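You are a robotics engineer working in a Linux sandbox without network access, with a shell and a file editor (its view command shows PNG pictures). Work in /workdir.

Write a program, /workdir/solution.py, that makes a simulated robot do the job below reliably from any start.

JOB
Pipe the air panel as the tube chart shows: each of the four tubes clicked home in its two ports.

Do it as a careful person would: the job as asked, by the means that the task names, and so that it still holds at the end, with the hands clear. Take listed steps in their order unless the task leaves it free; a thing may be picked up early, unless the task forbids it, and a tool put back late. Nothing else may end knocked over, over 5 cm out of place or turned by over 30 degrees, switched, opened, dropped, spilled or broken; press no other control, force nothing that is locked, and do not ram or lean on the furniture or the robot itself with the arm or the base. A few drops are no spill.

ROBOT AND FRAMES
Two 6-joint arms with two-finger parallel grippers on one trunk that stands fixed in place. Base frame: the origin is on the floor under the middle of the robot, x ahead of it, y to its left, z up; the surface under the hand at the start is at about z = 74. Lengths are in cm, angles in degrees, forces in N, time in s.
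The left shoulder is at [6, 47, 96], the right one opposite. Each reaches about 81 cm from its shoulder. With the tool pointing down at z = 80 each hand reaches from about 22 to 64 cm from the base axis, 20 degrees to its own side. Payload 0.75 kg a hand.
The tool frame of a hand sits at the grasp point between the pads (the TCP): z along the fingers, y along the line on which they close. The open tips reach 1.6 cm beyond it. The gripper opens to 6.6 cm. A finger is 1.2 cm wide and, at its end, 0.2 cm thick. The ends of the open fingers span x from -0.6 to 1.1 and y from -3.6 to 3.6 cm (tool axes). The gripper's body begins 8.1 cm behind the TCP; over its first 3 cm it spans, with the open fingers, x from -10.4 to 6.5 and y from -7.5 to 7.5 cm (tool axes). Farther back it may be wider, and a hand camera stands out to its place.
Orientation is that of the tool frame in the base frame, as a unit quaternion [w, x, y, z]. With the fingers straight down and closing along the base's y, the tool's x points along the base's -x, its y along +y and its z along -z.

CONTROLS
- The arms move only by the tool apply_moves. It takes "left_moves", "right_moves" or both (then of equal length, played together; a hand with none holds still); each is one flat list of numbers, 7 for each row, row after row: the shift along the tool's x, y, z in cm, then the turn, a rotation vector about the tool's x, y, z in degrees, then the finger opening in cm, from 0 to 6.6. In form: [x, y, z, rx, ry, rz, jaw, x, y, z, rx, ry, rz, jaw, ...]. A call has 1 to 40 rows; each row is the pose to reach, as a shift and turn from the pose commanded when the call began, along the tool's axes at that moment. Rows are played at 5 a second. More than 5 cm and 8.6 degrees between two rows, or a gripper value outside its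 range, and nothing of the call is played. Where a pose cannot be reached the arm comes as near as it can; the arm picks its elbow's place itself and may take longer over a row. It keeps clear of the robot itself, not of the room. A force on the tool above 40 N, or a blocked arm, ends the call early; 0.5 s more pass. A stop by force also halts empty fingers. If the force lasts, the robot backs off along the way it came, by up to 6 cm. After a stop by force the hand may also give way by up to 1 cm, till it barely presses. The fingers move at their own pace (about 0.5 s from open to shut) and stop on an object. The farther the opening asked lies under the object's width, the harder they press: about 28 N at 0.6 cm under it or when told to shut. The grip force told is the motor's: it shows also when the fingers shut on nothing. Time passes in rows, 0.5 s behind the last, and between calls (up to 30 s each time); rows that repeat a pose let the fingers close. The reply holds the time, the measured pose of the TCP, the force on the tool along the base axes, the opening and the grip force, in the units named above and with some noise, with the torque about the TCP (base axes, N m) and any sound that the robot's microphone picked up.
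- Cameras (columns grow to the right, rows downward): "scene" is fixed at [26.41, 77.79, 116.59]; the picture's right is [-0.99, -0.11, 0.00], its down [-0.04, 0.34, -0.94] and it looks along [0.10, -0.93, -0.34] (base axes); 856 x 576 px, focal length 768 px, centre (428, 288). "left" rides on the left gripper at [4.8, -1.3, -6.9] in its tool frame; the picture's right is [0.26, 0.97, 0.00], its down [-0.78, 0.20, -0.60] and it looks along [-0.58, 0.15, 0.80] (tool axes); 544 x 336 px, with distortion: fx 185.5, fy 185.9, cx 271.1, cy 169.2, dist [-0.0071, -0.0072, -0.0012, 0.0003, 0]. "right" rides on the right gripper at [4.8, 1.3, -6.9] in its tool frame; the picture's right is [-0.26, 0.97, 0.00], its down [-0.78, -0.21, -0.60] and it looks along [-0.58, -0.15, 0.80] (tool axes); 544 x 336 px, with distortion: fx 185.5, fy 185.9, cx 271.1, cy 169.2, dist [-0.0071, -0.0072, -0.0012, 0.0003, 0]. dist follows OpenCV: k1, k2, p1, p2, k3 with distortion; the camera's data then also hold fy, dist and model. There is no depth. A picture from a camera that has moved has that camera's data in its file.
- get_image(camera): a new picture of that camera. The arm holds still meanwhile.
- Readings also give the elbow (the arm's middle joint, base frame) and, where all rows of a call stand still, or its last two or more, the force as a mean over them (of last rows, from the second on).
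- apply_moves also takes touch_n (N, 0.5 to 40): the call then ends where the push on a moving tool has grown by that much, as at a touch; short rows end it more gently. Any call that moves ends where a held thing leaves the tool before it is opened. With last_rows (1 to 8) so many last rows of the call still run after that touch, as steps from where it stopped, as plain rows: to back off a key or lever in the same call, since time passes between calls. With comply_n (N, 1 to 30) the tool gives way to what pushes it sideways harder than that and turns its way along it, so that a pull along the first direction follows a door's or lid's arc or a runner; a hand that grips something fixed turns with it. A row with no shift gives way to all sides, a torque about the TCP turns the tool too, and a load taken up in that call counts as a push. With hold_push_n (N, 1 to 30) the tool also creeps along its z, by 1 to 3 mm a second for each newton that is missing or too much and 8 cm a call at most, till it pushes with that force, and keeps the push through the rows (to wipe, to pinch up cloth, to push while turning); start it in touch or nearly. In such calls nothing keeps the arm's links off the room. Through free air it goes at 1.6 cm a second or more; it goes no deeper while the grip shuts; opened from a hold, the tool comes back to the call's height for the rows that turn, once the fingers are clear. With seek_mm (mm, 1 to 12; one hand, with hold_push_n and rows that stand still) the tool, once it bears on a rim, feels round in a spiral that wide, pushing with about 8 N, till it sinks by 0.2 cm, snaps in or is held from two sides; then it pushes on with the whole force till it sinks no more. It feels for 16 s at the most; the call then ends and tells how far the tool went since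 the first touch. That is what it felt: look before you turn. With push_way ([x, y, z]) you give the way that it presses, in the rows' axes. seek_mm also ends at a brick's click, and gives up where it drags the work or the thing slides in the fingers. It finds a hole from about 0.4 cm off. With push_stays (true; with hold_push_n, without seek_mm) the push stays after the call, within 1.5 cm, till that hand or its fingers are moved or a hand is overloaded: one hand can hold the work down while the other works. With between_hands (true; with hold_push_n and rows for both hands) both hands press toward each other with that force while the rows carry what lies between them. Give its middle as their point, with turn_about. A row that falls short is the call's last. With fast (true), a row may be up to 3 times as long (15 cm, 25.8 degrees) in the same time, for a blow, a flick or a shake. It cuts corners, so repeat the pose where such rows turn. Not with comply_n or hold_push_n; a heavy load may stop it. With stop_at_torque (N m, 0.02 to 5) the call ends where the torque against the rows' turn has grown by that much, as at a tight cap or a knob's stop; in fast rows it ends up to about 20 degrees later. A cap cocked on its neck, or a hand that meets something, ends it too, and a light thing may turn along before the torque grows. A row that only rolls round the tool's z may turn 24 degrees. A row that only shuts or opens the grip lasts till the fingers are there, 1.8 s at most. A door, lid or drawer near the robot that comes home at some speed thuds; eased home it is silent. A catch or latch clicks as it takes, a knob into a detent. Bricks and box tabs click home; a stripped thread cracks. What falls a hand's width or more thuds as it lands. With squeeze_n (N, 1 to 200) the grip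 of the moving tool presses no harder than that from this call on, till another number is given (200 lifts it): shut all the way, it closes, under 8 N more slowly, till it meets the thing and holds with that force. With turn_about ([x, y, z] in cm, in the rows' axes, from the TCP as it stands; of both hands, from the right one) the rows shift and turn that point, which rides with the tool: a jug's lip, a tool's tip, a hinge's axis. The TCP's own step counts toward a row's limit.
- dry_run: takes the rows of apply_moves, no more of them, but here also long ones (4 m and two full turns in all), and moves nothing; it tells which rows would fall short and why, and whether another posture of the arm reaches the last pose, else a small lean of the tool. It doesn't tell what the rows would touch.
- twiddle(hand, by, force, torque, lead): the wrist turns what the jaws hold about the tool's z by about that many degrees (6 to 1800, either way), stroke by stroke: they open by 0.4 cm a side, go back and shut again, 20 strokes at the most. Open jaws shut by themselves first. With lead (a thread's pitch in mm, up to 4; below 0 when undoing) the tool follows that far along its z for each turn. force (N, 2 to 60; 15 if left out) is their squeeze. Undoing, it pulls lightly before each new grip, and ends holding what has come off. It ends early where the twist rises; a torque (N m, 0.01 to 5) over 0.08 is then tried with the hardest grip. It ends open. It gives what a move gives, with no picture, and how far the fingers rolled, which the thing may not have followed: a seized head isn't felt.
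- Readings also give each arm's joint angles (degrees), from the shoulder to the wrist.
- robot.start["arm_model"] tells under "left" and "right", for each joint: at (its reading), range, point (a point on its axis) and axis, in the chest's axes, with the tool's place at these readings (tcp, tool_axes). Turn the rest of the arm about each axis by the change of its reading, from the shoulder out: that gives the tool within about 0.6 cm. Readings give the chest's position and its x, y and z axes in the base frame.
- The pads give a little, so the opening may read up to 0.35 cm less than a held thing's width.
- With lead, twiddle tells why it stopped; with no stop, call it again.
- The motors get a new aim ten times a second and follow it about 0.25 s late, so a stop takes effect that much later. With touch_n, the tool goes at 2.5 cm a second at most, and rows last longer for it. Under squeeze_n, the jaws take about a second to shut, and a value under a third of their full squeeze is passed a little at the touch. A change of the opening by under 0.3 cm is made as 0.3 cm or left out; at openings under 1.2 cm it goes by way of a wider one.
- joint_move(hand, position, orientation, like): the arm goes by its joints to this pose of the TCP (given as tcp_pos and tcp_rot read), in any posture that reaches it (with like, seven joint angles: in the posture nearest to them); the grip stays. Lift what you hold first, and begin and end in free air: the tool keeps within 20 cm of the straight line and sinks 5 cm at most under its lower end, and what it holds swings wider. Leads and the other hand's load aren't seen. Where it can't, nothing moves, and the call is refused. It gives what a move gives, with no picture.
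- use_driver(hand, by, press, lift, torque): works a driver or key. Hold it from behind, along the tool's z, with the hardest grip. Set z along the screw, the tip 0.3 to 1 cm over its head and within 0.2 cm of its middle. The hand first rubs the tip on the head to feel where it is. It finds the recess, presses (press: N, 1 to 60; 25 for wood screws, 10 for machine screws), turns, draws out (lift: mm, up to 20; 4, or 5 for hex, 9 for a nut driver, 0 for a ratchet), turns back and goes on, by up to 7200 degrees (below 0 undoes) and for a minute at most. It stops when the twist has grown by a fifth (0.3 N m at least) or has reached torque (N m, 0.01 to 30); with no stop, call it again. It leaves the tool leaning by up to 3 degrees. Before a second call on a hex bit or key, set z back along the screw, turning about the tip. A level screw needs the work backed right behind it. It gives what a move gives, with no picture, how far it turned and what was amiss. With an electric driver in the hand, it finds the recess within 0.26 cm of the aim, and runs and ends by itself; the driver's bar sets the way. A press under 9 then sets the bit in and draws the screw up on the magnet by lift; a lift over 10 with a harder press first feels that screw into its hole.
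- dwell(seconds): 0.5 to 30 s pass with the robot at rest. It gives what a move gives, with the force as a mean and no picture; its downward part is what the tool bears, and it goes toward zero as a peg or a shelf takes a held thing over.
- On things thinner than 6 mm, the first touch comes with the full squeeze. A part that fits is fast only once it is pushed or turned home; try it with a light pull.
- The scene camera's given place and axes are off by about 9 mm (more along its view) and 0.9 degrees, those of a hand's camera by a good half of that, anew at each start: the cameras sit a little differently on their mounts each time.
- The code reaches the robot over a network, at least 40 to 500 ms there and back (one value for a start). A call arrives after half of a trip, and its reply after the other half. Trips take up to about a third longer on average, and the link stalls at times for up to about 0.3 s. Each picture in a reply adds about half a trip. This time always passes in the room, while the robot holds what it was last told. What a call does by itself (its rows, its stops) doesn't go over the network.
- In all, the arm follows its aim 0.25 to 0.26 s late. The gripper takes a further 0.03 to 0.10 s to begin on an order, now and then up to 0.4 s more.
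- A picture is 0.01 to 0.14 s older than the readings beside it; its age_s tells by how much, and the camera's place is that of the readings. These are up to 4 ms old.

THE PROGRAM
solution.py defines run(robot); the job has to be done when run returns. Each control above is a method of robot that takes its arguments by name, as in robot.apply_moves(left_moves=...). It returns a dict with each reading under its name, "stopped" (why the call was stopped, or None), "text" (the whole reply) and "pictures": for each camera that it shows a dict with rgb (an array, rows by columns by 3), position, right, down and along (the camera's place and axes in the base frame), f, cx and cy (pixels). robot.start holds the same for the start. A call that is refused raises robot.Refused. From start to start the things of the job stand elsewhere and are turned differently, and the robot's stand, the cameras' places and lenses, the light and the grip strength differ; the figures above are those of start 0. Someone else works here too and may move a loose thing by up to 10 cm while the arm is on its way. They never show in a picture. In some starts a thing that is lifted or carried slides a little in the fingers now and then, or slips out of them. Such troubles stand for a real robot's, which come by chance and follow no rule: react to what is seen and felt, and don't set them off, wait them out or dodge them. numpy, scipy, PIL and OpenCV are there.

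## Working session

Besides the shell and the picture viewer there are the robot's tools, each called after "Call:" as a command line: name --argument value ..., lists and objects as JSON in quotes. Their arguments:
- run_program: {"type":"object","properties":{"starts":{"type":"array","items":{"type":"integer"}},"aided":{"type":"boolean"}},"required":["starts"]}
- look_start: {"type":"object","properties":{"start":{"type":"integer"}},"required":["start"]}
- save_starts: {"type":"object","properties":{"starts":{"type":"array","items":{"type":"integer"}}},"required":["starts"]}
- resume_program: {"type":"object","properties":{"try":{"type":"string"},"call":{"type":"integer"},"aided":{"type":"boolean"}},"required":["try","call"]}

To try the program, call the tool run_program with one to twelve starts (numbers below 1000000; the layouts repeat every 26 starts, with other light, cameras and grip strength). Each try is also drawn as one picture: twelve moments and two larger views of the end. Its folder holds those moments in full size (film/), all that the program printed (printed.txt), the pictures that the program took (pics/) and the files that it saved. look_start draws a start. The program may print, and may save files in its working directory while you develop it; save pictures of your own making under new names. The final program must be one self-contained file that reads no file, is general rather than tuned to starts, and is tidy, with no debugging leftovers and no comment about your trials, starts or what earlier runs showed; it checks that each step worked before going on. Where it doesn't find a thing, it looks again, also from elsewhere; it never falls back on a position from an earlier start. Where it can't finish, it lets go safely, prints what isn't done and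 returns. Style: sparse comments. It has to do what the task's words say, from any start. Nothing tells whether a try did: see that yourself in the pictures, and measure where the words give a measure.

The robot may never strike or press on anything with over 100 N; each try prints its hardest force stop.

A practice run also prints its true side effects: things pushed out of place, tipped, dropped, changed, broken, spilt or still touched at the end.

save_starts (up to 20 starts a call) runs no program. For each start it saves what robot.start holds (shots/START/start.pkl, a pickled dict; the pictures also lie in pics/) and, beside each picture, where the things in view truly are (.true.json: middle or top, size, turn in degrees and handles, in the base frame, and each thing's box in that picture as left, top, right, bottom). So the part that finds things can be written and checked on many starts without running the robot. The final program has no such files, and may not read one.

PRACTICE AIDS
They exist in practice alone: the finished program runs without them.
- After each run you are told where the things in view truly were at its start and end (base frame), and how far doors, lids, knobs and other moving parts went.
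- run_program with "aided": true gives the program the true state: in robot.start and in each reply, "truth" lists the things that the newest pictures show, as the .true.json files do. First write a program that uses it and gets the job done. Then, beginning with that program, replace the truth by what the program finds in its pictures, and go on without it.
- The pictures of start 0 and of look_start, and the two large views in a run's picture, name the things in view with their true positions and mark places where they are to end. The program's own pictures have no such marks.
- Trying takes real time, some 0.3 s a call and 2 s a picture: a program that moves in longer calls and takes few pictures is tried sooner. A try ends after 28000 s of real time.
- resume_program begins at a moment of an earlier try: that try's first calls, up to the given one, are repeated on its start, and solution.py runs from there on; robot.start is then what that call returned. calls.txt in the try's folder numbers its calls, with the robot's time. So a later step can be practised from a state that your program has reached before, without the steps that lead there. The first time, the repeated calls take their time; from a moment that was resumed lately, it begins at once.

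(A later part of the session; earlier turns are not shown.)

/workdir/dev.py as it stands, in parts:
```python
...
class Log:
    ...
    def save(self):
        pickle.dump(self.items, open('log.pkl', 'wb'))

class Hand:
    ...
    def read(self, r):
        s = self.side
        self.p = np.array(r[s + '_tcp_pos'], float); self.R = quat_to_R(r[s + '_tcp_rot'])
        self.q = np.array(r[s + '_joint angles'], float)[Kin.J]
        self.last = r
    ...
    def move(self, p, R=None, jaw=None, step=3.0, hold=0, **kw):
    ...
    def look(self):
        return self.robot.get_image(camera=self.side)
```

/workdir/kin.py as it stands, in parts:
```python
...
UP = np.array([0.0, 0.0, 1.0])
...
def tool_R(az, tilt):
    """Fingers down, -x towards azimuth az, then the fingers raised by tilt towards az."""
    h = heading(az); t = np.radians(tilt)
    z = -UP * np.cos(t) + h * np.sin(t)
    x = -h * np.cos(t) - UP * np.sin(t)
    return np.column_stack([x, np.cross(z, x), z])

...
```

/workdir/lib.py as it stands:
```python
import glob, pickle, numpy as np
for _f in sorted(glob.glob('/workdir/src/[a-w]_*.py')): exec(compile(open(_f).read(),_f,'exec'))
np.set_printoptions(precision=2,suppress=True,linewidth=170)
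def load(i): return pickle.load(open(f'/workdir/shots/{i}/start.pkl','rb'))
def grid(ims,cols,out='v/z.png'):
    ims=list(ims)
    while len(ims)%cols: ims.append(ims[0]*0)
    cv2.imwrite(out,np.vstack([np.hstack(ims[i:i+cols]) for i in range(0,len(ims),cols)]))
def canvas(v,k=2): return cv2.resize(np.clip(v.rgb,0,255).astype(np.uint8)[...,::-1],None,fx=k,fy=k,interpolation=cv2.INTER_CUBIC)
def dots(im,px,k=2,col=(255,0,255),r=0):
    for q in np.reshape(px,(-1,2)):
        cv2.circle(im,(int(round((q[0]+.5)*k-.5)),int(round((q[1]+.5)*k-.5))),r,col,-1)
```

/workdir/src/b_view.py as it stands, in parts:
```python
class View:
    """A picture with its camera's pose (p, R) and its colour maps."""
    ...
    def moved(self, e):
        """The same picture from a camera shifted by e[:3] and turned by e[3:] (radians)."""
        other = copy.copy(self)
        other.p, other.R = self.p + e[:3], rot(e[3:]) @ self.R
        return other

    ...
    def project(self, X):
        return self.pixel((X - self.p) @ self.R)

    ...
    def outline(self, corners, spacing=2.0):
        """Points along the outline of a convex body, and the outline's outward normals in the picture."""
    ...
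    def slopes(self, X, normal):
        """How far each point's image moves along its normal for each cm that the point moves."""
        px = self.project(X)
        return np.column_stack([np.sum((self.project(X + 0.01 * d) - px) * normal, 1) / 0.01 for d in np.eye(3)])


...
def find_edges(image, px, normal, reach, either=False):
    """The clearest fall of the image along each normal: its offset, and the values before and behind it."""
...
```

View /workdir/v/z.png

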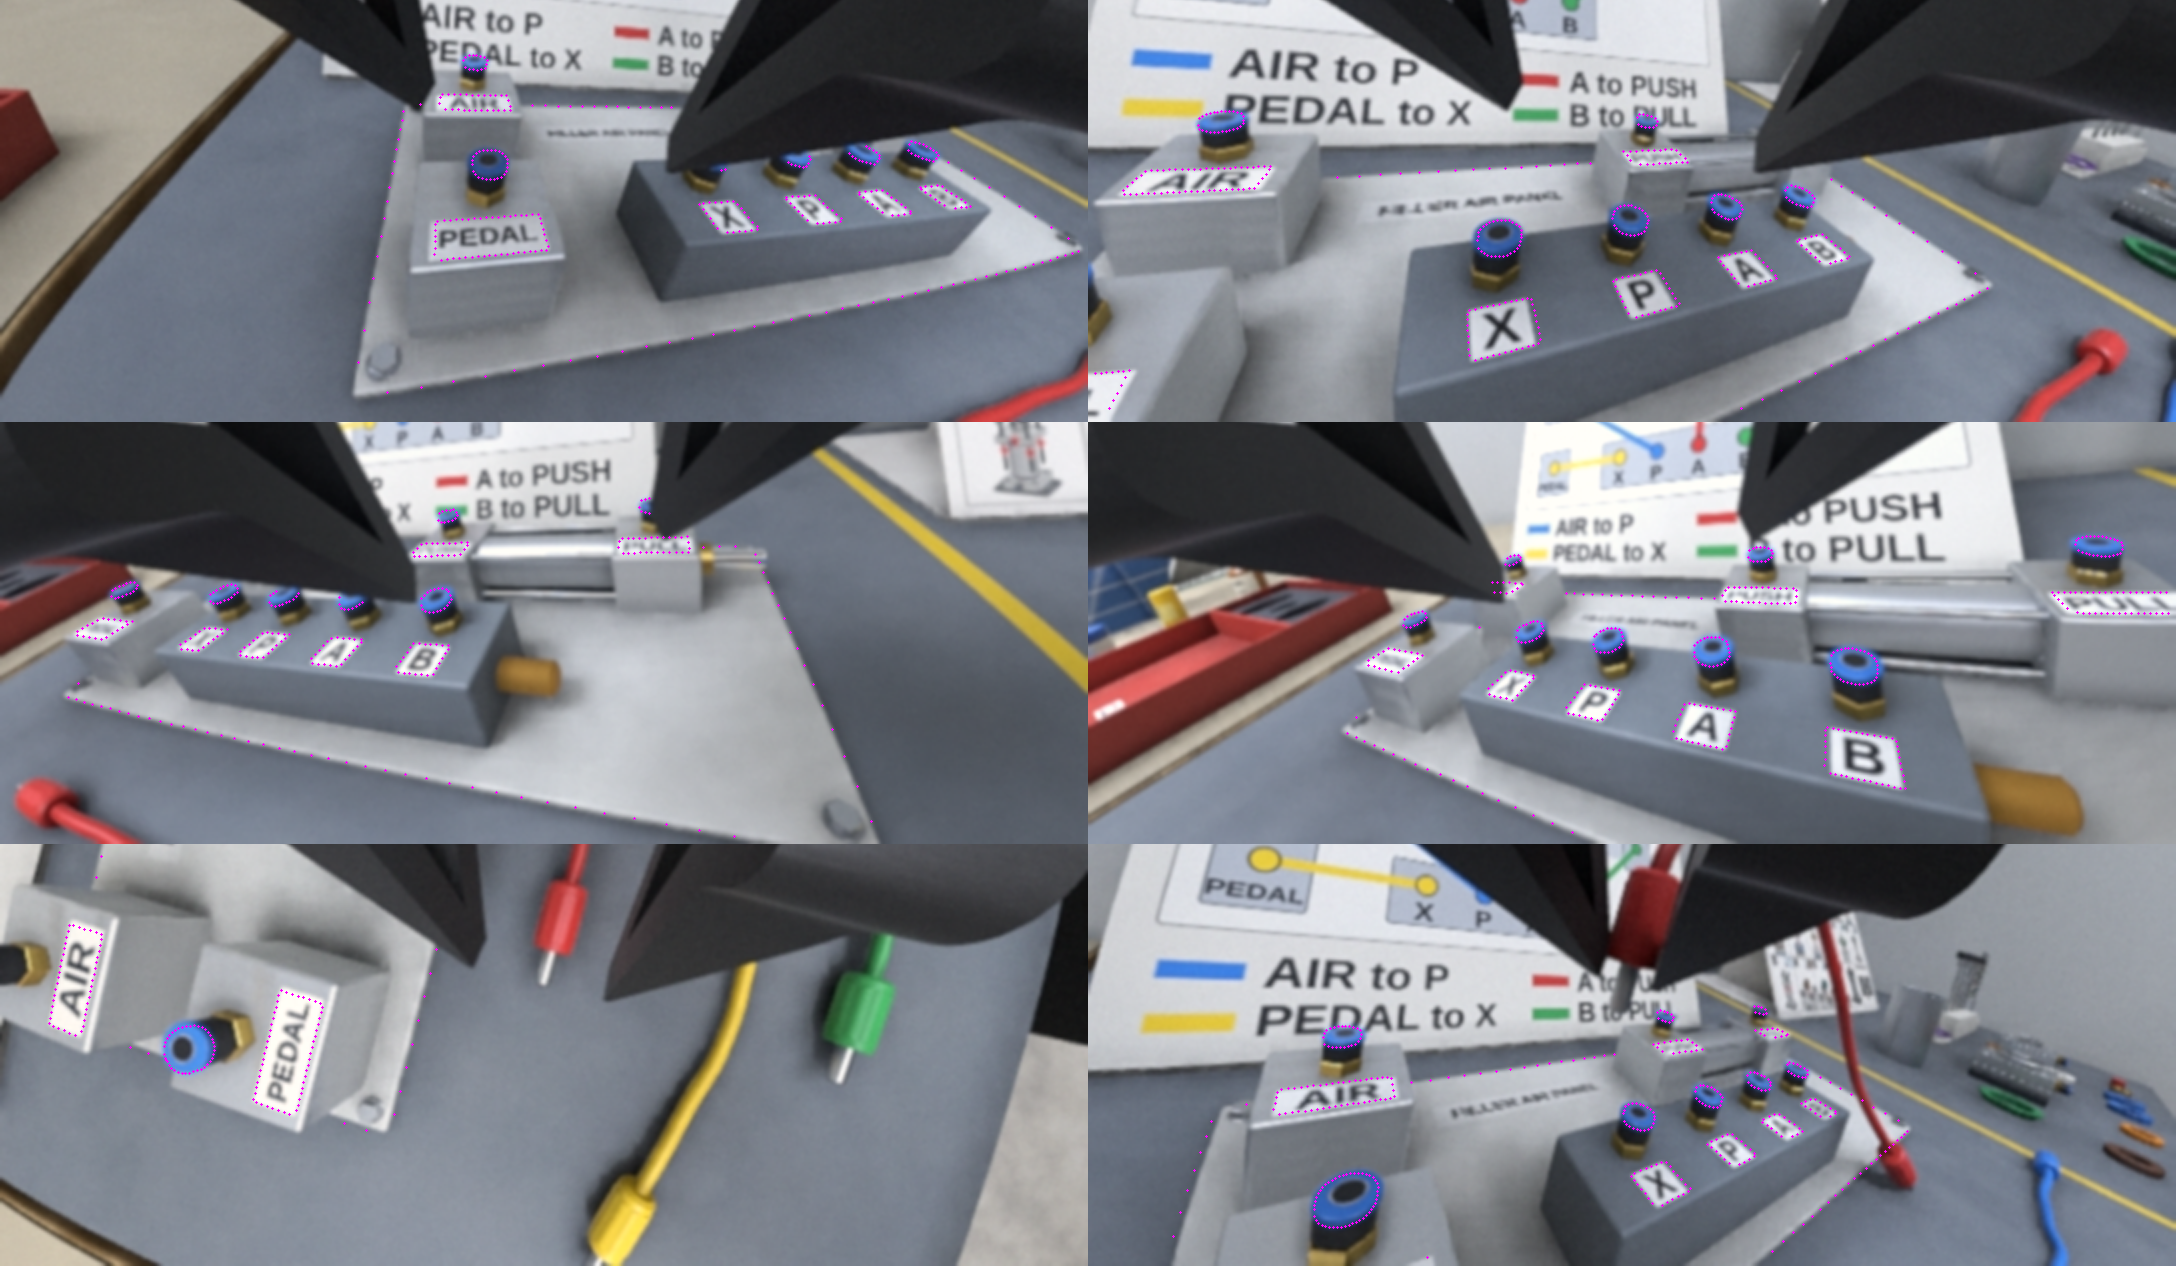

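```bash
cd /workdir; cat > fing.py <<'E'
from lib import *
from scipy.optimize import least_squares
def Rq(q): return Rotation.from_quat([*q[1:],q[0]]).as_matrix()
data=[]
def add(pic,r,side,g):
    v=View(pic); p=np.array(r[side+'_tcp_pos']); R=Rq(r[side+'_tcp_rot'])
    sg=-1 if side=='left' else 1
    v.p=np.array([4.8,1.3*sg,-6.9]); v.R=R.T@v.R
    data.append((v,r[side+'_opening'],g,side))
for i in range(26):
    s=load(i)
    for k,side in enumerate(['left','right']): add(s['pictures'][side],s,side,2*i+k)
log=pickle.load(open('runs/003_start0/log.pkl','rb'))
for n,kw,r in log[1:]:
    if 'left_tcp_pos' in r: last=r
    for c,p in r['pictures'].items():
        if c!='scene' and last[c+'_opening']>3: add(p,last,c,int(c=='right'))
for side in ['left','right']:
    print(side,np.mean([ (Rq(load(i)[side+'_tcp_rot']).T@(load(i)['pictures'][side]['position']-np.array(load(i)[side+'_tcp_pos']))) for i in range(26)],0), np.round(np.mean([d[0].R for d in data if d[3]==side],0),4).tolist())
def body(P,op,sg):
    x0,x1,t,x2,x3,T,z,dy,dy2=P; y=op/2+dy
    return np.array([[x,sg*yy,z] for x in (x0,x1) for yy in (y,y+t)]+[[x,sg*yy,-3.0] for x in (x2,x3) for yy in (y+dy2,y+T)])
P=np.array([-.4,.8,.2,-2.5,1.7,1.7,1.6,0,0]); E=np.zeros((52,6))
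for it,reach in enumerate([16,12,8,5,3,2,2,2]):
    rows=[];ds=[]
    for v,op,g,side in data:
        w=v.moved(E[g])
        for sg in (-1,1):
            C=body(P,op,sg); X,n=w.outline(C,3); k=X[:,2]>-2.4; X,n=X[k],n[k]
            W=np.zeros((len(X),8))
            for j,x in enumerate(X):
                best=9
                for a in range(8):
                    for b in range(a):
                        t=np.clip((x-C[a])@(C[b]-C[a])/max(((C[b]-C[a])**2).sum(),1e-9),0,1); d=np.linalg.norm(C[a]+t*(C[b]-C[a])-x)
                        if d<best: best=d; W[j]=0; W[j,a]=1-t; W[j,b]=t
            off,bef,beh=find_edges(-np.minimum(w.light,130),w.project(X),n,reach); ok=(bef>-85)&(beh<1.4*bef-10)
            gg=w.slopes(X,n); A=np.zeros((len(X),9+312))
            for j in range(9):
                d=np.zeros(9); d[j]=1; A[:,j]=((W@(body(P+d,op,sg)-C))*gg).sum(1)
            A[:,9+6*g:15+6*g]=np.hstack([-gg,np.cross(gg,X-w.p)])
            rows.append(A[ok]); ds.append(off[ok])
    A=np.vstack(rows); d=np.concatenate(ds); pr=np.r_[[1,1,10,1,1,1,100,1,1000],np.tile([.3**-2]*3+[.006**-2]*3,52)]; x=np.r_[P-[-.4,.8,.2,-2.5,1.7,1.7,1.6,0,0],E.ravel()]; st=np.zeros(321)
    for _ in range(4):
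        w=0.3/(1+((d-A@st)/(.3*reach))**2)**2
        st=np.linalg.solve(A.T@(A*w[:,None])+np.diag(pr),A.T@(w*d)-pr*x)
    P=P+st[:9]; E=E+st[9:].reshape(52,6); print(P,np.median(np.abs(d-A@st)))
print('left',E[::2].mean(0),E[::2].std(0)*[1,1,1,57,57,57]);print('right',E[1::2].mean(0),E[1::2].std(0)*[1,1,1,57,57,57]); print(E[:2])
ims=[]
for i in [0,3,56,-1]:
    v,op,g,side=data[i]; w=v.moved(E[g]); im=canvas(w,2); im=((im/255.)**.6*255).astype(np.uint8)
    for sg in (-1,1): dots(im,w.project(w.outline(body(P,op,sg),3)[0]),r=1)
    ims.append(im[::-1,::-1][:500])
grid(ims,2)
E
time python3 fing.py
```

```text
left [ 4.78 -1.27 -6.94] [[0.2562, -0.7759, -0.5765], [0.9666, 0.2057, 0.1527], [0.0001, -0.5964, 0.8027]]
right [ 4.79  1.28 -6.94] [[-0.2566, -0.7757, -0.5766], [0.9665, -0.206, -0.153], [-0.0001, -0.5965, 0.8026]]
[-0.16  0.79  0.21 -1.53  1.87  1.78  1.67  0.03  0.38] 0.3121981239065592
[-0.18  0.82  0.17 -1.54  1.83  1.91  1.62  0.01  0.32] 0.24125326650796697
[-0.17  0.83  0.15 -1.52  1.83  1.93  1.62  0.01  0.32] 0.22432199532078634
[-0.16  0.83  0.15 -1.5   1.83  1.93  1.62  0.01  0.31] 0.22335457578375195
[-0.15  0.85  0.14 -1.41  1.85  1.88  1.61 -0.    0.27] 0.23087937853559076
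[-0.1   0.9   0.09 -1.16  1.91  1.78  1.58 -0.02  0.15] 0.27241228090476827
[-0.09  0.91  0.05 -1.11  1.91  1.79  1.59 -0.01  0.1 ] 0.27544885113271844
[-0.08  0.92  0.   -1.08  1.91  1.79  1.59 -0.    0.07] 0.26008740581605205
left [ 0.03  0.15  0.02  0.    0.   -0.  ] [0.33 0.22 0.27 0.12 0.09 0.15]
right [-0.04 -0.2  -0.02  0.   -0.    0.  ] [0.37 0.27 0.38 0.12 0.08 0.13]
[[ 0.35 -0.02 -0.06  0.01  0.   -0.01]
 [ 0.25 -0.2  -0.13 -0.    0.    0.  ]]
real	0m29.970s
user	0m30.855s
sys	0m0.773s
```

View /workdir/v/z.png

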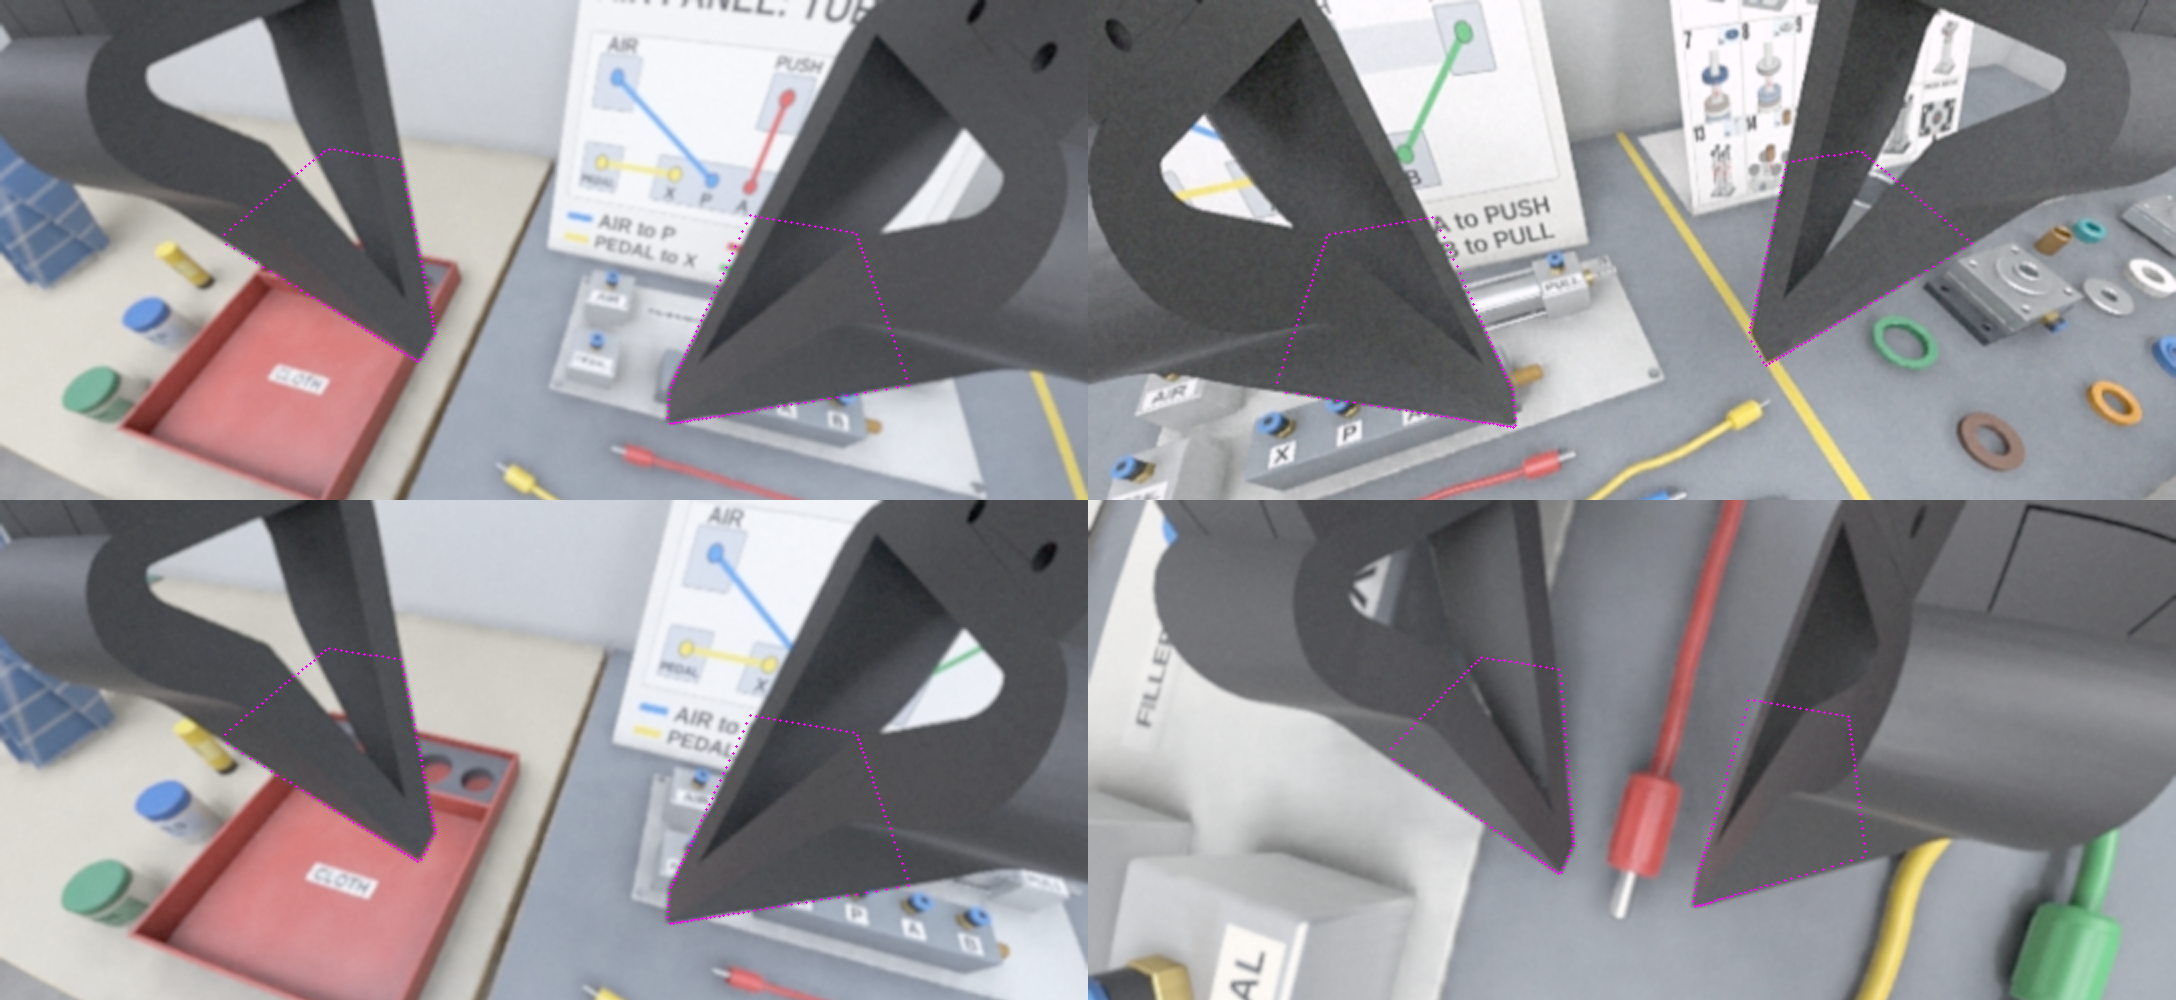

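```bash
cd /workdir; cat > e2.py <<'E'
def run(robot):
    robot = Log(robot)
    try:
        L, Rr = Hand(robot, 'left'), Hand(robot, 'right')
        plugs = {}
        for t in robot.start['truth']:
            if 'plug' in t['name']: plugs.setdefault(t['name'], []).append(np.array(t['centre']))
        y0 = np.mean([p[1] for v in plugs.values() for p in v])
        for H, sg in ((L, 1), (Rr, -1)):
            H.move([46, y0 + sg * 8, 92], tool_R(-20 * sg, 35))
            for jaw in (6.6, 4.5, 3.0, 1.4, 0.0):
                H.move(H.p, jaw=jaw, hold=4); H.look()
            for name in ('red tube plug', 'yellow tube plug', 'green tube plug', 'blue tube plug'):
                ps = sorted(plugs[name], key=lambda p: -sg * p[1])
                c = ps[0]
                if abs(c[1] - sg * 47) > 45: continue
                H.move(c + [0, -sg * 1.0, 5], tool_R(-sg * 80, -25), jaw=3.0, hold=2); H.look()
                H.move(c + [1, -sg * 3, 4], tool_R(-sg * 60, 0), jaw=4.5, hold=2); H.look()
                H.move(H.p + 5 * UP)
            H.move([30, sg * 30, 100], tool_R(0, 0))
    finally:
        robot.save()
E
cat kin.py dev.py e2.py > solution.py
```

```text
(no output)
```

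Call:
run_program --starts '[4,9,24]' --aided true

```text
start 4: the program ran to its end; ended at 84 s after 64 calls; force stops 0; side effects: none; picture: runs/004_start4/film.png
truly, at the start (base frame, cm): blue air tube middle [31.4, 5.2, 74.4]; blue tube plug middle [29.4, 21.5, 74.7], turned 7.0 degrees; blue tube plug middle [33.2, -11.1, 74.7], turned 4.0 degrees; yellow air tube middle [25.4, 5.6, 74.4]; yellow tube plug middle [24.3, 22.0, 74.7], turned 10.0 degrees; yellow tube plug middle [25.9, -10.8, 74.7], turned 10.0 degrees; red air tube middle [36.4, -7.5, 74.4]; red tube plug middle [37.9, 8.8, 74.7], turned 1.0 degrees; red tube plug middle [34.9, -23.8, 74.7], turned -2.0 degrees; green air tube middle [27.4, -11.6, 74.4]; green tube plug middle [27.7, 4.7, 74.7], turned 8.0 degrees; green tube plug middle [24.6, -27.7, 74.7], turned -11.0 degrees; magnet ring middle [28.5, -44.5, 74.4], turned -90.0 degrees; stepped seal middle [38.5, -44.5, 74.5], turned -90.0 degrees; cylinder barrel middle [50.0, -44.5, 78.8], turned -90.0 degrees; service box middle [40.5, 47.5, 75.8], turned -90.0 degrees
truly, at the end (base frame, cm): blue air tube middle [31.4, 5.2, 74.4]; blue tube plug middle [29.4, 21.5, 74.7], turned 7.0 degrees; blue tube plug middle [33.2, -11.1, 74.7], turned 4.0 degrees; yellow air tube middle [25.4, 5.6, 74.4]; yellow tube plug middle [24.3, 22.0, 74.7], turned 10.0 degrees; yellow tube plug middle [25.9, -10.8, 74.7], turned 10.0 degrees; red air tube middle [36.4, -7.5, 74.4]; red tube plug middle [37.9, 8.8, 74.7], turned 1.0 degrees; red tube plug middle [34.9, -23.8, 74.7], turned -2.0 degrees; green air tube middle [27.4, -11.6, 74.4]; green tube plug middle [27.7, 4.7, 74.7], turned 8.0 degrees; green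 tube plug middle [24.6, -27.7, 74.7], turned -11.0 degrees; magnet ring middle [28.5, -44.5, 74.4], turned -90.0 degrees; stepped seal middle [38.5, -44.5, 74.5], turned -90.0 degrees; cylinder barrel middle [50.0, -44.5, 78.8], turned -90.0 degrees; service box middle [40.5, 47.5, 75.8], turned -90.0 degrees
r [-0.13  0.31  0.62] [0.6 0.1 0.4] q [ 48.6  22.2  92.5 -26.5  36.4  46. ] F [0.1, 0.0, 1.8] jaw 6.59 0.0 None []
t46.2 right err [ 0.05  0.01 -0.04] [-0.  -0.1  0.1] q [ 48.6  22.3  92.6 -26.7  36.1  46. ] F [0.3, 0.7, 1.5] jaw 6.59 0.0 None []
t48.3 right err [ 0.07 -0.12 -0.05] [ 0.1 -0.3 -0.4] q [ 48.6  22.3  92.7 -27.5  36.   46.9] F [0.4, 1.1, 0.0] jaw 4.49 0.0 None []
t50.5 right err [-0.09  0.05 -0.14] [ 0.1  0.5 -0.1] q [ 48.6  22.4  92.7 -26.9  36.   46.5] F [-1.2, -1.7, 0.3] jaw 3.0 0.0 None []
t52.6 right err [ 0.07 -0.17 -0.03] [-0.6 -0.4  0.2] q [ 48.6  22.4  92.8 -27.5  36.3  46.6] F [-0.6, -0.8, 1.0] jaw 1.4 0.1 None []
t54.6 right err [0.02 0.16 0.  ] [ 0.4 -0.   0.2] q [ 48.6  22.5  92.8 -27.5  35.8  46.6] F [0.7, 1.2, 1.2] jaw 0.0 19.6 None []
t58.8 right err [0.26 0.12 0.26] [ 0.7 -0.2 -1. ] q [ 46.5  34.1  96.1 -13.6  71.2 -25.7] F [0.1, 0.3, 1.2] jaw 3.0 0.0 None []
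t61.3 right err [-0.53 -0.05 -0.86] [-1.5  1.1  1.1] q [ 41.9  28.1 108.7  -0.6  45.1 -18.9] F [3.5, 2.4, -1.7] jaw 4.49 0.1 None []
t62.6 right err [-0.43 -0.43 -0.37] [-0.3  0.2 -0.2] q [ 41.8  21.5 108.6  -0.5  52.2 -18.9] F [-1.3, -0.3, -2.9] jaw 4.49 0.0 None []
t64.7 right err [ 0.74 -0.03  0.84] [ 0.7 -1.3 -0.6] q [ 64.3  42.1  79.   -7.2  82.  -12.4] F [-2.8, -4.1, 0.4] jaw 3.0 0.0 None []
t67.3 right err [-0.26  0.22 -0.63] [-0.8  0.3  0.9] q [62.4 34.5 95.6 -0.2 50.9  1.5] F [1.2, 4.3, -1.3] jaw 4.49 0.0 None []
t68.7 right err [-0.2  -0.41 -0.47] [-0.5  0.2 -0. ] q [62.4 28.9 95.1 -0.2 57.5  1.5] F [0.0, 0.8, -2.4] jaw 4.49 0.0 None []
t71.2 right err [0.13 0.8  0.39] [ 1.2 -0.2 -0.8] q [ 55.   21.5 119.6 -10.8  61.3 -17.2] F [1.1, 3.5, -2.3] jaw 3.0 0.0 None []
t73.8 right err [-0.03 -0.11  0.15] [ 0.1 -0.2  0.7] q [ 4.860e+01  1.360e+01  1.326e+02 -1.000e-01  3.360e+01 -1.200e+01] F [1.1, 1.9, -1.8] jaw 4.49 0.2 None []
t75.1 right err [-0.35 -0.38 -0.39] [-0.5  0.5 -0. ] q [ 48.6   5.4 131.5   0.   43.7 -12. ] F [-0.8, 0.2, -2.0] jaw 4.49 0.2 None []
t77.4 right err [ 0.77 -0.05  0.69] [ 0.4 -0.2 -1. ] q [ 56.7  49.1  65.7  -9.2  88.1 -20.1] F [-2.4, -5.4, 0.4] jaw 3.0 0.1 None []
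t79.9 right err [-0.42  0.22 -0.78] [-0.9  0.2  1.2] q [54.8 39.8 85.5 -0.5 55.4 -6.2] F [2.4, 4.1, -1.6] jaw 4.49 0.1 None []
t81.3 right err [-0.33 -0.43 -0.35] [-0.5  0.4 -0.1] q [54.8 34.4 85.3 -0.5 61.7 -6.2] F [0.0, -0.3, -0.6] jaw 4.49 0.0 None []
t84.2 right err [0.11 0.1  0.32] [ 1.6 -0.5  0. ] q [ 34.6 -11.6 113.7   1.2  76.7  34.3] F [2.2, 1.2, 0.2] jaw 4.49 0.1 None []

start 9: the program ran to its end; ended at 71 s after 59 calls; force stops 0; side effects: none; picture: runs/004_start9/film.png
truly, at the start (base frame, cm): blue air tube middle [33.8, -16.7, 74.4]; blue tube plug middle [34.9, -0.3, 74.7], turned 4.0 degrees; blue tube plug middle [32.6, -33.0, 74.7], turned 4.0 degrees; yellow air tube middle [31.0, 0.7, 74.4]; yellow tube plug middle [29.4, 17.1, 74.7], turned 12.0 degrees; yellow tube plug middle [32.0, -15.7, 74.7], turned 12.0 degrees; red air tube middle [38.9, -0.6, 74.4]; red tube plug middle [37.6, 15.8, 74.7], turned 10.0 degrees; red tube plug middle [40.1, -16.9, 74.7], turned 8.0 degrees; green air tube middle [27.7, -14.4, 74.4]; green tube plug middle [28.0, 2.0, 74.7], turned 52.0 degrees; green tube plug middle [26.9, -30.8, 74.7], turned 9.0 degrees; stepped seal middle [38.5, -49.5, 74.5], turned -90.0 degrees; cylinder barrel middle [50.0, -49.5, 78.8], turned -90.0 degrees; magnet ring middle [28.5, -49.5, 74.4], turned -90.0 degrees; service box middle [40.5, 42.5, 75.8], turned -90.0 degrees
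truly, at the end (base frame, cm): blue air tube middle [33.8, -16.7, 74.4]; blue tube plug middle [34.9, -0.3, 74.7], turned 4.0 degrees; blue tube plug middle [32.6, -33.0, 74.7], turned 4.0 degrees; yellow air tube middle [31.0, 0.7, 74.4]; yellow tube plug middle [29.4, 17.1, 74.7], turned 12.0 degrees; yellow tube plug middle [32.0, -15.7, 74.7], turned 12.0 degrees; red air tube middle [38.9, -0.6, 74.4]; red tube plug middle [37.6, 15.8, 74.7], turned 10.0 degrees; red tube plug middle [40.1, -16.9, 74.7], turned 8.0 degrees; green air tube middle [27.7, -14.4, 74.4]; green tube plug middle [28.0, 2.0, 74.7], turned 52.0 degrees; green tube plug middle [26.9, -30.8, 74.7], turned 9.0 degrees; service box middle [40.5, 42.5, 75.8], turned -90.0 degrees; magnet ring middle [28.5, -49.5, 74.4], turned -90.0 degrees; stepped seal middle [38.5, -49.5, 74.5], turned -90.0 degrees; cylinder barrel middle [50.0, -49.5, 78.8], turned -90.0 degrees
 q [ 43.   15.1 103.4 -26.   30.9  42.1] F [0.5, 0.6, 1.0] jaw 6.6 0.1 None []
t36.2 right err [ 0.02  0.02 -0.04] [-0.  -0.3  0.2] q [ 43.   15.2 103.5 -26.2  30.6  42.1] F [0.7, -0.9, 1.4] jaw 6.6 0.0 None []
t38.1 right err [-0.05  0.03 -0.06] [ 0.1  0.3 -0.1] q [ 43.   15.2 103.6 -25.9  30.6  42.1] F [0.2, 1.1, 1.3] jaw 4.5 0.1 None []
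t39.8 right err [-0.04 -0.11 -0.23] [-0.4  0.3 -0.1] q [ 43.   15.4 103.6 -26.   31.   42.1] F [-0.9, -1.0, 0.3] jaw 3.0 0.1 None []
t41.7 right err [-0.03  0.06 -0.02] [ 0.2 -0.   0.3] q [ 43.   15.4 103.6 -25.6  30.8  41.6] F [-0.5, 0.0, -0.1] jaw 1.4 0.1 None []
t43.6 right err [ 0.    0.   -0.02] [-0.1  0.1 -0. ] q [ 43.   15.4 103.6 -25.7  30.8  41.6] F [0.2, -0.7, 0.5] jaw 0.0 17.0 None []
t47.5 right err [ 0.15 -0.08 -0.23] [ 0.  -0.2 -0.7] q [ 47.7  48.7  68.6 -13.   84.4 -27.8] F [-3.0, -4.3, 1.2] jaw 3.0 0.2 None []
t49.9 right err [-0.22  0.26 -0.93] [-0.9  0.7  1.4] q [ 43.8  40.6  84.4  -0.3  56.1 -17.5] F [3.7, 3.0, -2.3] jaw 4.5 0.1 None []
t51.0 right err [-0.28 -0.35 -0.46] [-0.4  0.4 -0.4] q [ 43.8  35.5  83.9  -0.3  62.4 -17.1] F [0.1, -0.4, -0.9] jaw 4.5 0.0 None []
t53.2 right err [0.59 0.03 1.24] [ 1.1 -1.3 -0.9] q [ 55.4  39.4  83.2 -10.4  79.1 -19.6] F [-1.6, -2.4, 0.7] jaw 3.0 0.1 None []
t55.5 right err [-0.25  0.32 -0.77] [-0.7  0.8  1.4] q [52.3 33.6 97.6  0.1 49.8 -9.2] F [2.4, 3.6, -2.7] jaw 4.5 0.0 None []
t56.6 right err [-0.31 -0.49 -0.25] [-0.3  0.1 -0.4] q [52.2 27.4 97.7  0.1 56.3 -9. ] F [1.5, 0.4, -1.8] jaw 4.5 0.1 None []
t59.0 right err [0.11 0.82 0.33] [ 1.1 -0.7 -0.5] q [ 49.3  20.2 122.3 -14.2  59.  -20.4] F [1.4, 1.3, -1.5] jaw 3.0 0.0 None []
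t61.3 right err [ 0.07 -0.12  0.06] [-0.3  0.1  0.3] q [ 41.1  13.4 133.3  -0.3  33.6 -19. ] F [1.3, 2.7, -2.2] jaw 4.5 0.0 None []
t62.4 right err [-0.5  -0.39 -0.41] [-0.1  0.6 -0.3] q [ 40.9   4.8 132.5   0.2  43.5 -19.2] F [-1.8, 0.1, -3.0] jaw 4.5 0.0 None []
t64.6 right err [0.36 0.32 0.59] [ 0.6 -0.6 -0.3] q [ 39.7  23.  116.5 -18.1  60.6 -28.3] F [-1.8, -1.2, 0.2] jaw 3.0 0.1 None []
t66.9 right err [ 0.2  0.1 -0.3] [-0.   0.3  0.4] q [ 3.150e+01  1.830e+01  1.256e+02  1.000e-01  3.650e+01 -2.890e+01] F [1.5, 1.9, -1.5] jaw 4.5 0.1 None []
t68.2 right err [-0.46 -0.35 -0.35] [-0.4  0.5  0. ] q [ 3.140e+01  1.060e+01  1.249e+02  1.000e-01  4.550e+01 -2.900e+01] F [-0.6, 0.2, -2.5] jaw 4.5 0.1 None []
t71.0 right err [ 0.14 -0.08 -0.11] [-0.1 -0.2  0. ] q [ 35.2 -10.8 113.7  -0.2  77.1  35.2] F [1.1, -0.3, -1.7] jaw 4.5 0.0 None []

start 24: the program ran to its end; ended at 77 s after 64 calls; force stops 0; side effects: none; picture: runs/004_start24/film.png
truly, at the start (base frame, cm): blue air tube middle [33.5, 11.8, 74.4]; blue tube plug middle [30.9, 28.0, 74.7], turned 16.0 degrees; blue tube plug middle [35.9, -4.4, 74.7], turned 17.0 degrees; yellow air tube middle [25.1, 10.2, 74.4]; yellow tube plug middle [25.4, 26.6, 74.7], turned 5.0 degrees; yellow tube plug middle [24.1, -6.2, 74.7], turned 5.0 degrees; red air tube middle [37.7, 3.8, 74.4]; red tube plug middle [38.1, 20.2, 74.7], turned 5.0 degrees; red tube plug middle [37.3, -12.6, 74.7], turned 2.0 degrees; green air tube middle [29.6, -2.3, 74.4]; green tube plug middle [30.8, 14.0, 74.7], turned 31.0 degrees; green tube plug middle [27.9, -18.6, 74.7], turned 6.0 degrees; stepped seal middle [38.5, -39.5, 74.5], turned -90.0 degrees; magnet ring middle [28.5, -39.5, 74.4], turned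 -90.0 degrees; cylinder barrel middle [50.0, -39.5, 78.8], turned -90.0 degrees; tube chart middle [73.3, 3.3, 87.3], turned -89.0 degrees
truly, at the end (base frame, cm): blue air tube middle [33.5, 11.8, 74.4]; blue tube plug middle [30.9, 28.0, 74.7], turned 16.0 degrees; blue tube plug middle [35.9, -4.4, 74.7], turned 17.0 degrees; yellow air tube middle [25.1, 10.2, 74.4]; yellow tube plug middle [25.4, 26.6, 74.7], turned 5.0 degrees; yellow tube plug middle [24.1, -6.2, 74.7], turned 5.0 degrees; red air tube middle [37.7, 3.8, 74.4]; red tube plug middle [38.1, 20.2, 74.7], turned 5.0 degrees; red tube plug middle [37.3, -12.6, 74.7], turned 2.0 degrees; green air tube middle [29.6, -2.3, 74.4]; green tube plug middle [30.8, 14.0, 74.7], turned 31.0 degrees; green tube plug middle [27.9, -18.6, 74.7], turned 6.0 degrees; magnet ring middle [28.5, -39.5, 74.4], turned -90.0 degrees; stepped seal middle [38.5, -39.5, 74.5], turned -90.0 degrees; cylinder barrel middle [50.0, -39.5, 78.8], turned -90.0 degrees; bumper ring middle [26.8, -53.0, 74.4], turned -90.0 degrees
 0.1 None []
t41.1 right err [-0.19 -0.06  0.58] [-0.   0.3 -0.1] q [ 54.6  33.4  73.5 -26.4  46.4  48.5] F [-1.4, -1.4, 0.2] jaw 6.59 0.1 None []
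t42.7 right err [ 0.03  0.03 -0.06] [ 0.1 -0.1  0.2] q [ 54.6  33.5  73.5 -26.6  46.3  48.5] F [-0.6, -0.8, 0.9] jaw 6.59 0.1 None []
t44.6 right err [0.05 0.08 0.  ] [ 0.3 -0.2 -0.1] q [ 54.6  33.6  73.7 -26.8  45.7  48.8] F [0.7, -0.2, 1.1] jaw 4.5 0.0 None []
t46.5 right err [ 0.02 -0.02 -0.03] [-0.1 -0.2  0.1] q [ 54.6  33.6  73.7 -26.9  45.7  48.8] F [0.4, -0.2, 2.0] jaw 3.01 0.0 None []
t48.5 right err [-0.07 -0.01 -0.11] [-0.   0.2 -0. ] q [ 54.6  33.6  73.7 -26.6  45.9  48.7] F [-1.2, -2.3, 0.4] jaw 1.41 0.0 None []
t50.4 right err [0.02 0.02 0.  ] [ 0.1 -0.1 -0.1] q [ 54.6  33.6  73.7 -26.7  45.8  48.7] F [0.6, 0.4, 0.7] jaw 0.0 21.9 None []
t54.3 right err [ 0.34 -0.15 -0.12] [ 0.2 -0.1 -0.6] q [ 52.6  51.9  62.  -10.9  88.7 -24.4] F [0.4, -0.3, 0.9] jaw 3.01 0.0 None []
t56.7 right err [-0.51  0.26 -0.92] [-0.8  0.6  1.1] q [ 49.8  42.3  81.    0.   57.8 -11.3] F [3.9, 3.9, -1.9] jaw 4.5 0.1 None []
t57.8 right err [-0.27 -0.34 -0.39] [-0.5  0.4 -0.2] q [ 49.8  37.1  80.6   0.   63.9 -11.2] F [-0.8, 0.4, -1.0] jaw 4.5 0.1 None []
t60.0 right err [0.78 0.22 1.2 ] [ 1.3 -1.3 -0.5] q [68.2 48.5 65.6 -5.3 88.9 -9.9] F [-1.8, -5.7, 0.4] jaw 3.01 0.1 None []
t62.3 right err [-0.35  0.05 -0.88] [-1.3  0.2  1.1] q [67.  39.8 85.8 -0.5 55.7  6.1] F [1.0, 4.7, -1.6] jaw 4.5 0.1 None []
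t63.5 right err [-0.15 -0.38 -0.38] [-0.6  0.2 -0.3] q [67.  34.5 85.3 -0.5 62.1  6.4] F [0.8, -0.6, -2.2] jaw 4.5 0.1 None []
t65.5 right err [-0.1   0.53  0.36] [ 1.6  0.  -0.9] q [ 58.2  33.4  96.9  -8.3  72.1 -17. ] F [2.0, 3.0, -2.9] jaw 3.01 0.1 None []
t67.9 right err [ 0.11 -0.09  0.05] [-0.5  0.4  0.1] q [ 53.6  25.7 110.7   0.   44.2  -6.6] F [1.1, 3.1, -1.8] jaw 4.5 0.0 None []
t69.0 right err [-0.13 -0.32 -0.48] [-0.3  0.3 -0. ] q [ 53.6  19.6 109.7   0.   51.8  -6.6] F [-0.7, -0.1, -1.6] jaw 4.5 0.0 None []
t70.8 right err [ 0.24 -0.17  1.1 ] [ 1.6 -0.8 -0.9] q [ 58.5  69.7  23.5  -9.  108.4 -21.8] F [-3.4, -4.7, 0.5] jaw 3.01 0.1 None []
t73.0 right err [-0.55  0.   -0.98] [-1.4  0.3  1.2] q [56.5 53.  59.8 -0.5 68.5 -4.5] F [3.3, 5.4, -1.2] jaw 4.5 0.2 None []
t74.1 right err [-0.13 -0.26 -0.56] [-0.4  0.3 -0.1] q [56.5 48.9 58.8 -0.5 74.1 -4.5] F [-0.6, -0.4, -2.5] jaw 4.5 0.1 None []
t77.1 right err [ 0.1  -0.08  0.49] [ 1.9 -0.8  0.3] q [ 34.3 -12.2 114.    1.2  76.6  33.7] F [1.5, 2.4, 1.3] jaw 4.5 0.1 None []
```

```bash
cd /workdir; python3 - <<'E'
s=open('fing.py').read()
s=s.replace("""log=pickle.load(open('runs/003_start0/log.pkl','rb'))
for n,kw,r in log[1:]:
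    if 'left_tcp_pos' in r: last=r
    for c,p in r['pictures'].items():
        if c!='scene' and last[c+'_opening']>3: add(p,last,c,int(c=='right'))
""","""for d,i in [('003_start0',0),('004_start4',4),('004_start9',9),('004_start24',24)]:
  for n,kw,r in pickle.load(open(f'runs/{d}/log.pkl','rb'))[1:]:
    if 'left_tcp_pos' in r: last=r
    for c,p in r['pictures'].items():
        if c!='scene' and (last[c+'_opening']>2 or (i and last[c+'_opening']>1)) and (i==0 or last[c+'_tcp_pos'][2]>88): add(p,last,c,2*i+int(c=='right'))
""")
s=s.replace("v.p=np.array([4.8,1.3*sg,-6.9]); v.R=R.T@v.R","v.p=np.array([4.79,1.28*sg,-6.94]); v.R=np.array([[-.2564*sg,-.7758,-.5766],[.9666,-.2059*sg,-.1529*sg],[0,-.5964,.8027]])")
s=s.replace("[1,1,10,1,1,1,100,1,1000]","[1,1,100,1,1,1,1,1,1]").replace("[.006**-2]*3","[.008**-2]*3").replace("[16,12,8,5,3,2,2,2]","[16,12,8,5,4,3,3,3]").replace("[0,3,56,-1]","[0,3,-1,-5]").replace("[0,3,-1,-5]","[0,-2,-1,-5]")
s=s.replace("find_edges(-np.minimum(w.light,130),w.project(X),n,reach); ok=(bef>-85)&(beh<1.4*bef-10)","find_edges(255-w.light,w.project(X),n,reach); bef,beh=255-bef,255-beh; ok=(bef<90)&(beh>1.4*bef+10)")
open('fing.py','w').write(s)
E
time python3 fing.py
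```

```text
left [ 4.78 -1.27 -6.94] [[0.2564, -0.7758, -0.5766], [0.9666, 0.2059, 0.1529], [0.0, -0.5964, 0.8027]]
right [ 4.79  1.28 -6.94] [[-0.2564, -0.7758, -0.5766], [0.9666, -0.2059, -0.1529], [0.0, -0.5964, 0.8027]]
[-0.09  0.84  0.23 -1.73  1.82  1.97  1.53 -0.02  0.49] 0.20780855330548142
[-0.18  0.81  0.19 -1.83  1.76  2.14  1.64  0.    0.45] 0.12347770462488739
[-0.17  0.82  0.18 -1.82  1.75  2.17  1.63  0.    0.45] 0.11063749253713429
[-0.17  0.82  0.18 -1.82  1.75  2.18  1.63  0.    0.45] 0.10662274684717829
[-0.17  0.82  0.18 -1.82  1.75  2.18  1.63 -0.    0.45] 0.10703932981196446
[-0.16  0.82  0.18 -1.81  1.76  2.18  1.64 -0.    0.45] 0.10642962513283899
[-0.16  0.82  0.18 -1.81  1.76  2.19  1.65 -0.    0.45] 0.1059889866204755
[-0.16  0.83  0.18 -1.81  1.76  2.19  1.64 -0.    0.45] 0.10513744587925747
left [ 0.04  0.09  0.02 -0.    0.    0.  ] [0.38 0.22 0.41 0.19 0.16 0.26]
right [-0.04 -0.13 -0.02  0.   -0.    0.  ] [0.43 0.3  0.54 0.17 0.14 0.16]
[[ 0.35 -0.09 -0.01  0.    0.   -0.01]
 [ 0.26 -0.12 -0.09 -0.   -0.    0.  ]]
real	0m39.796s
user	0m41.117s
sys	0m0.654s
```

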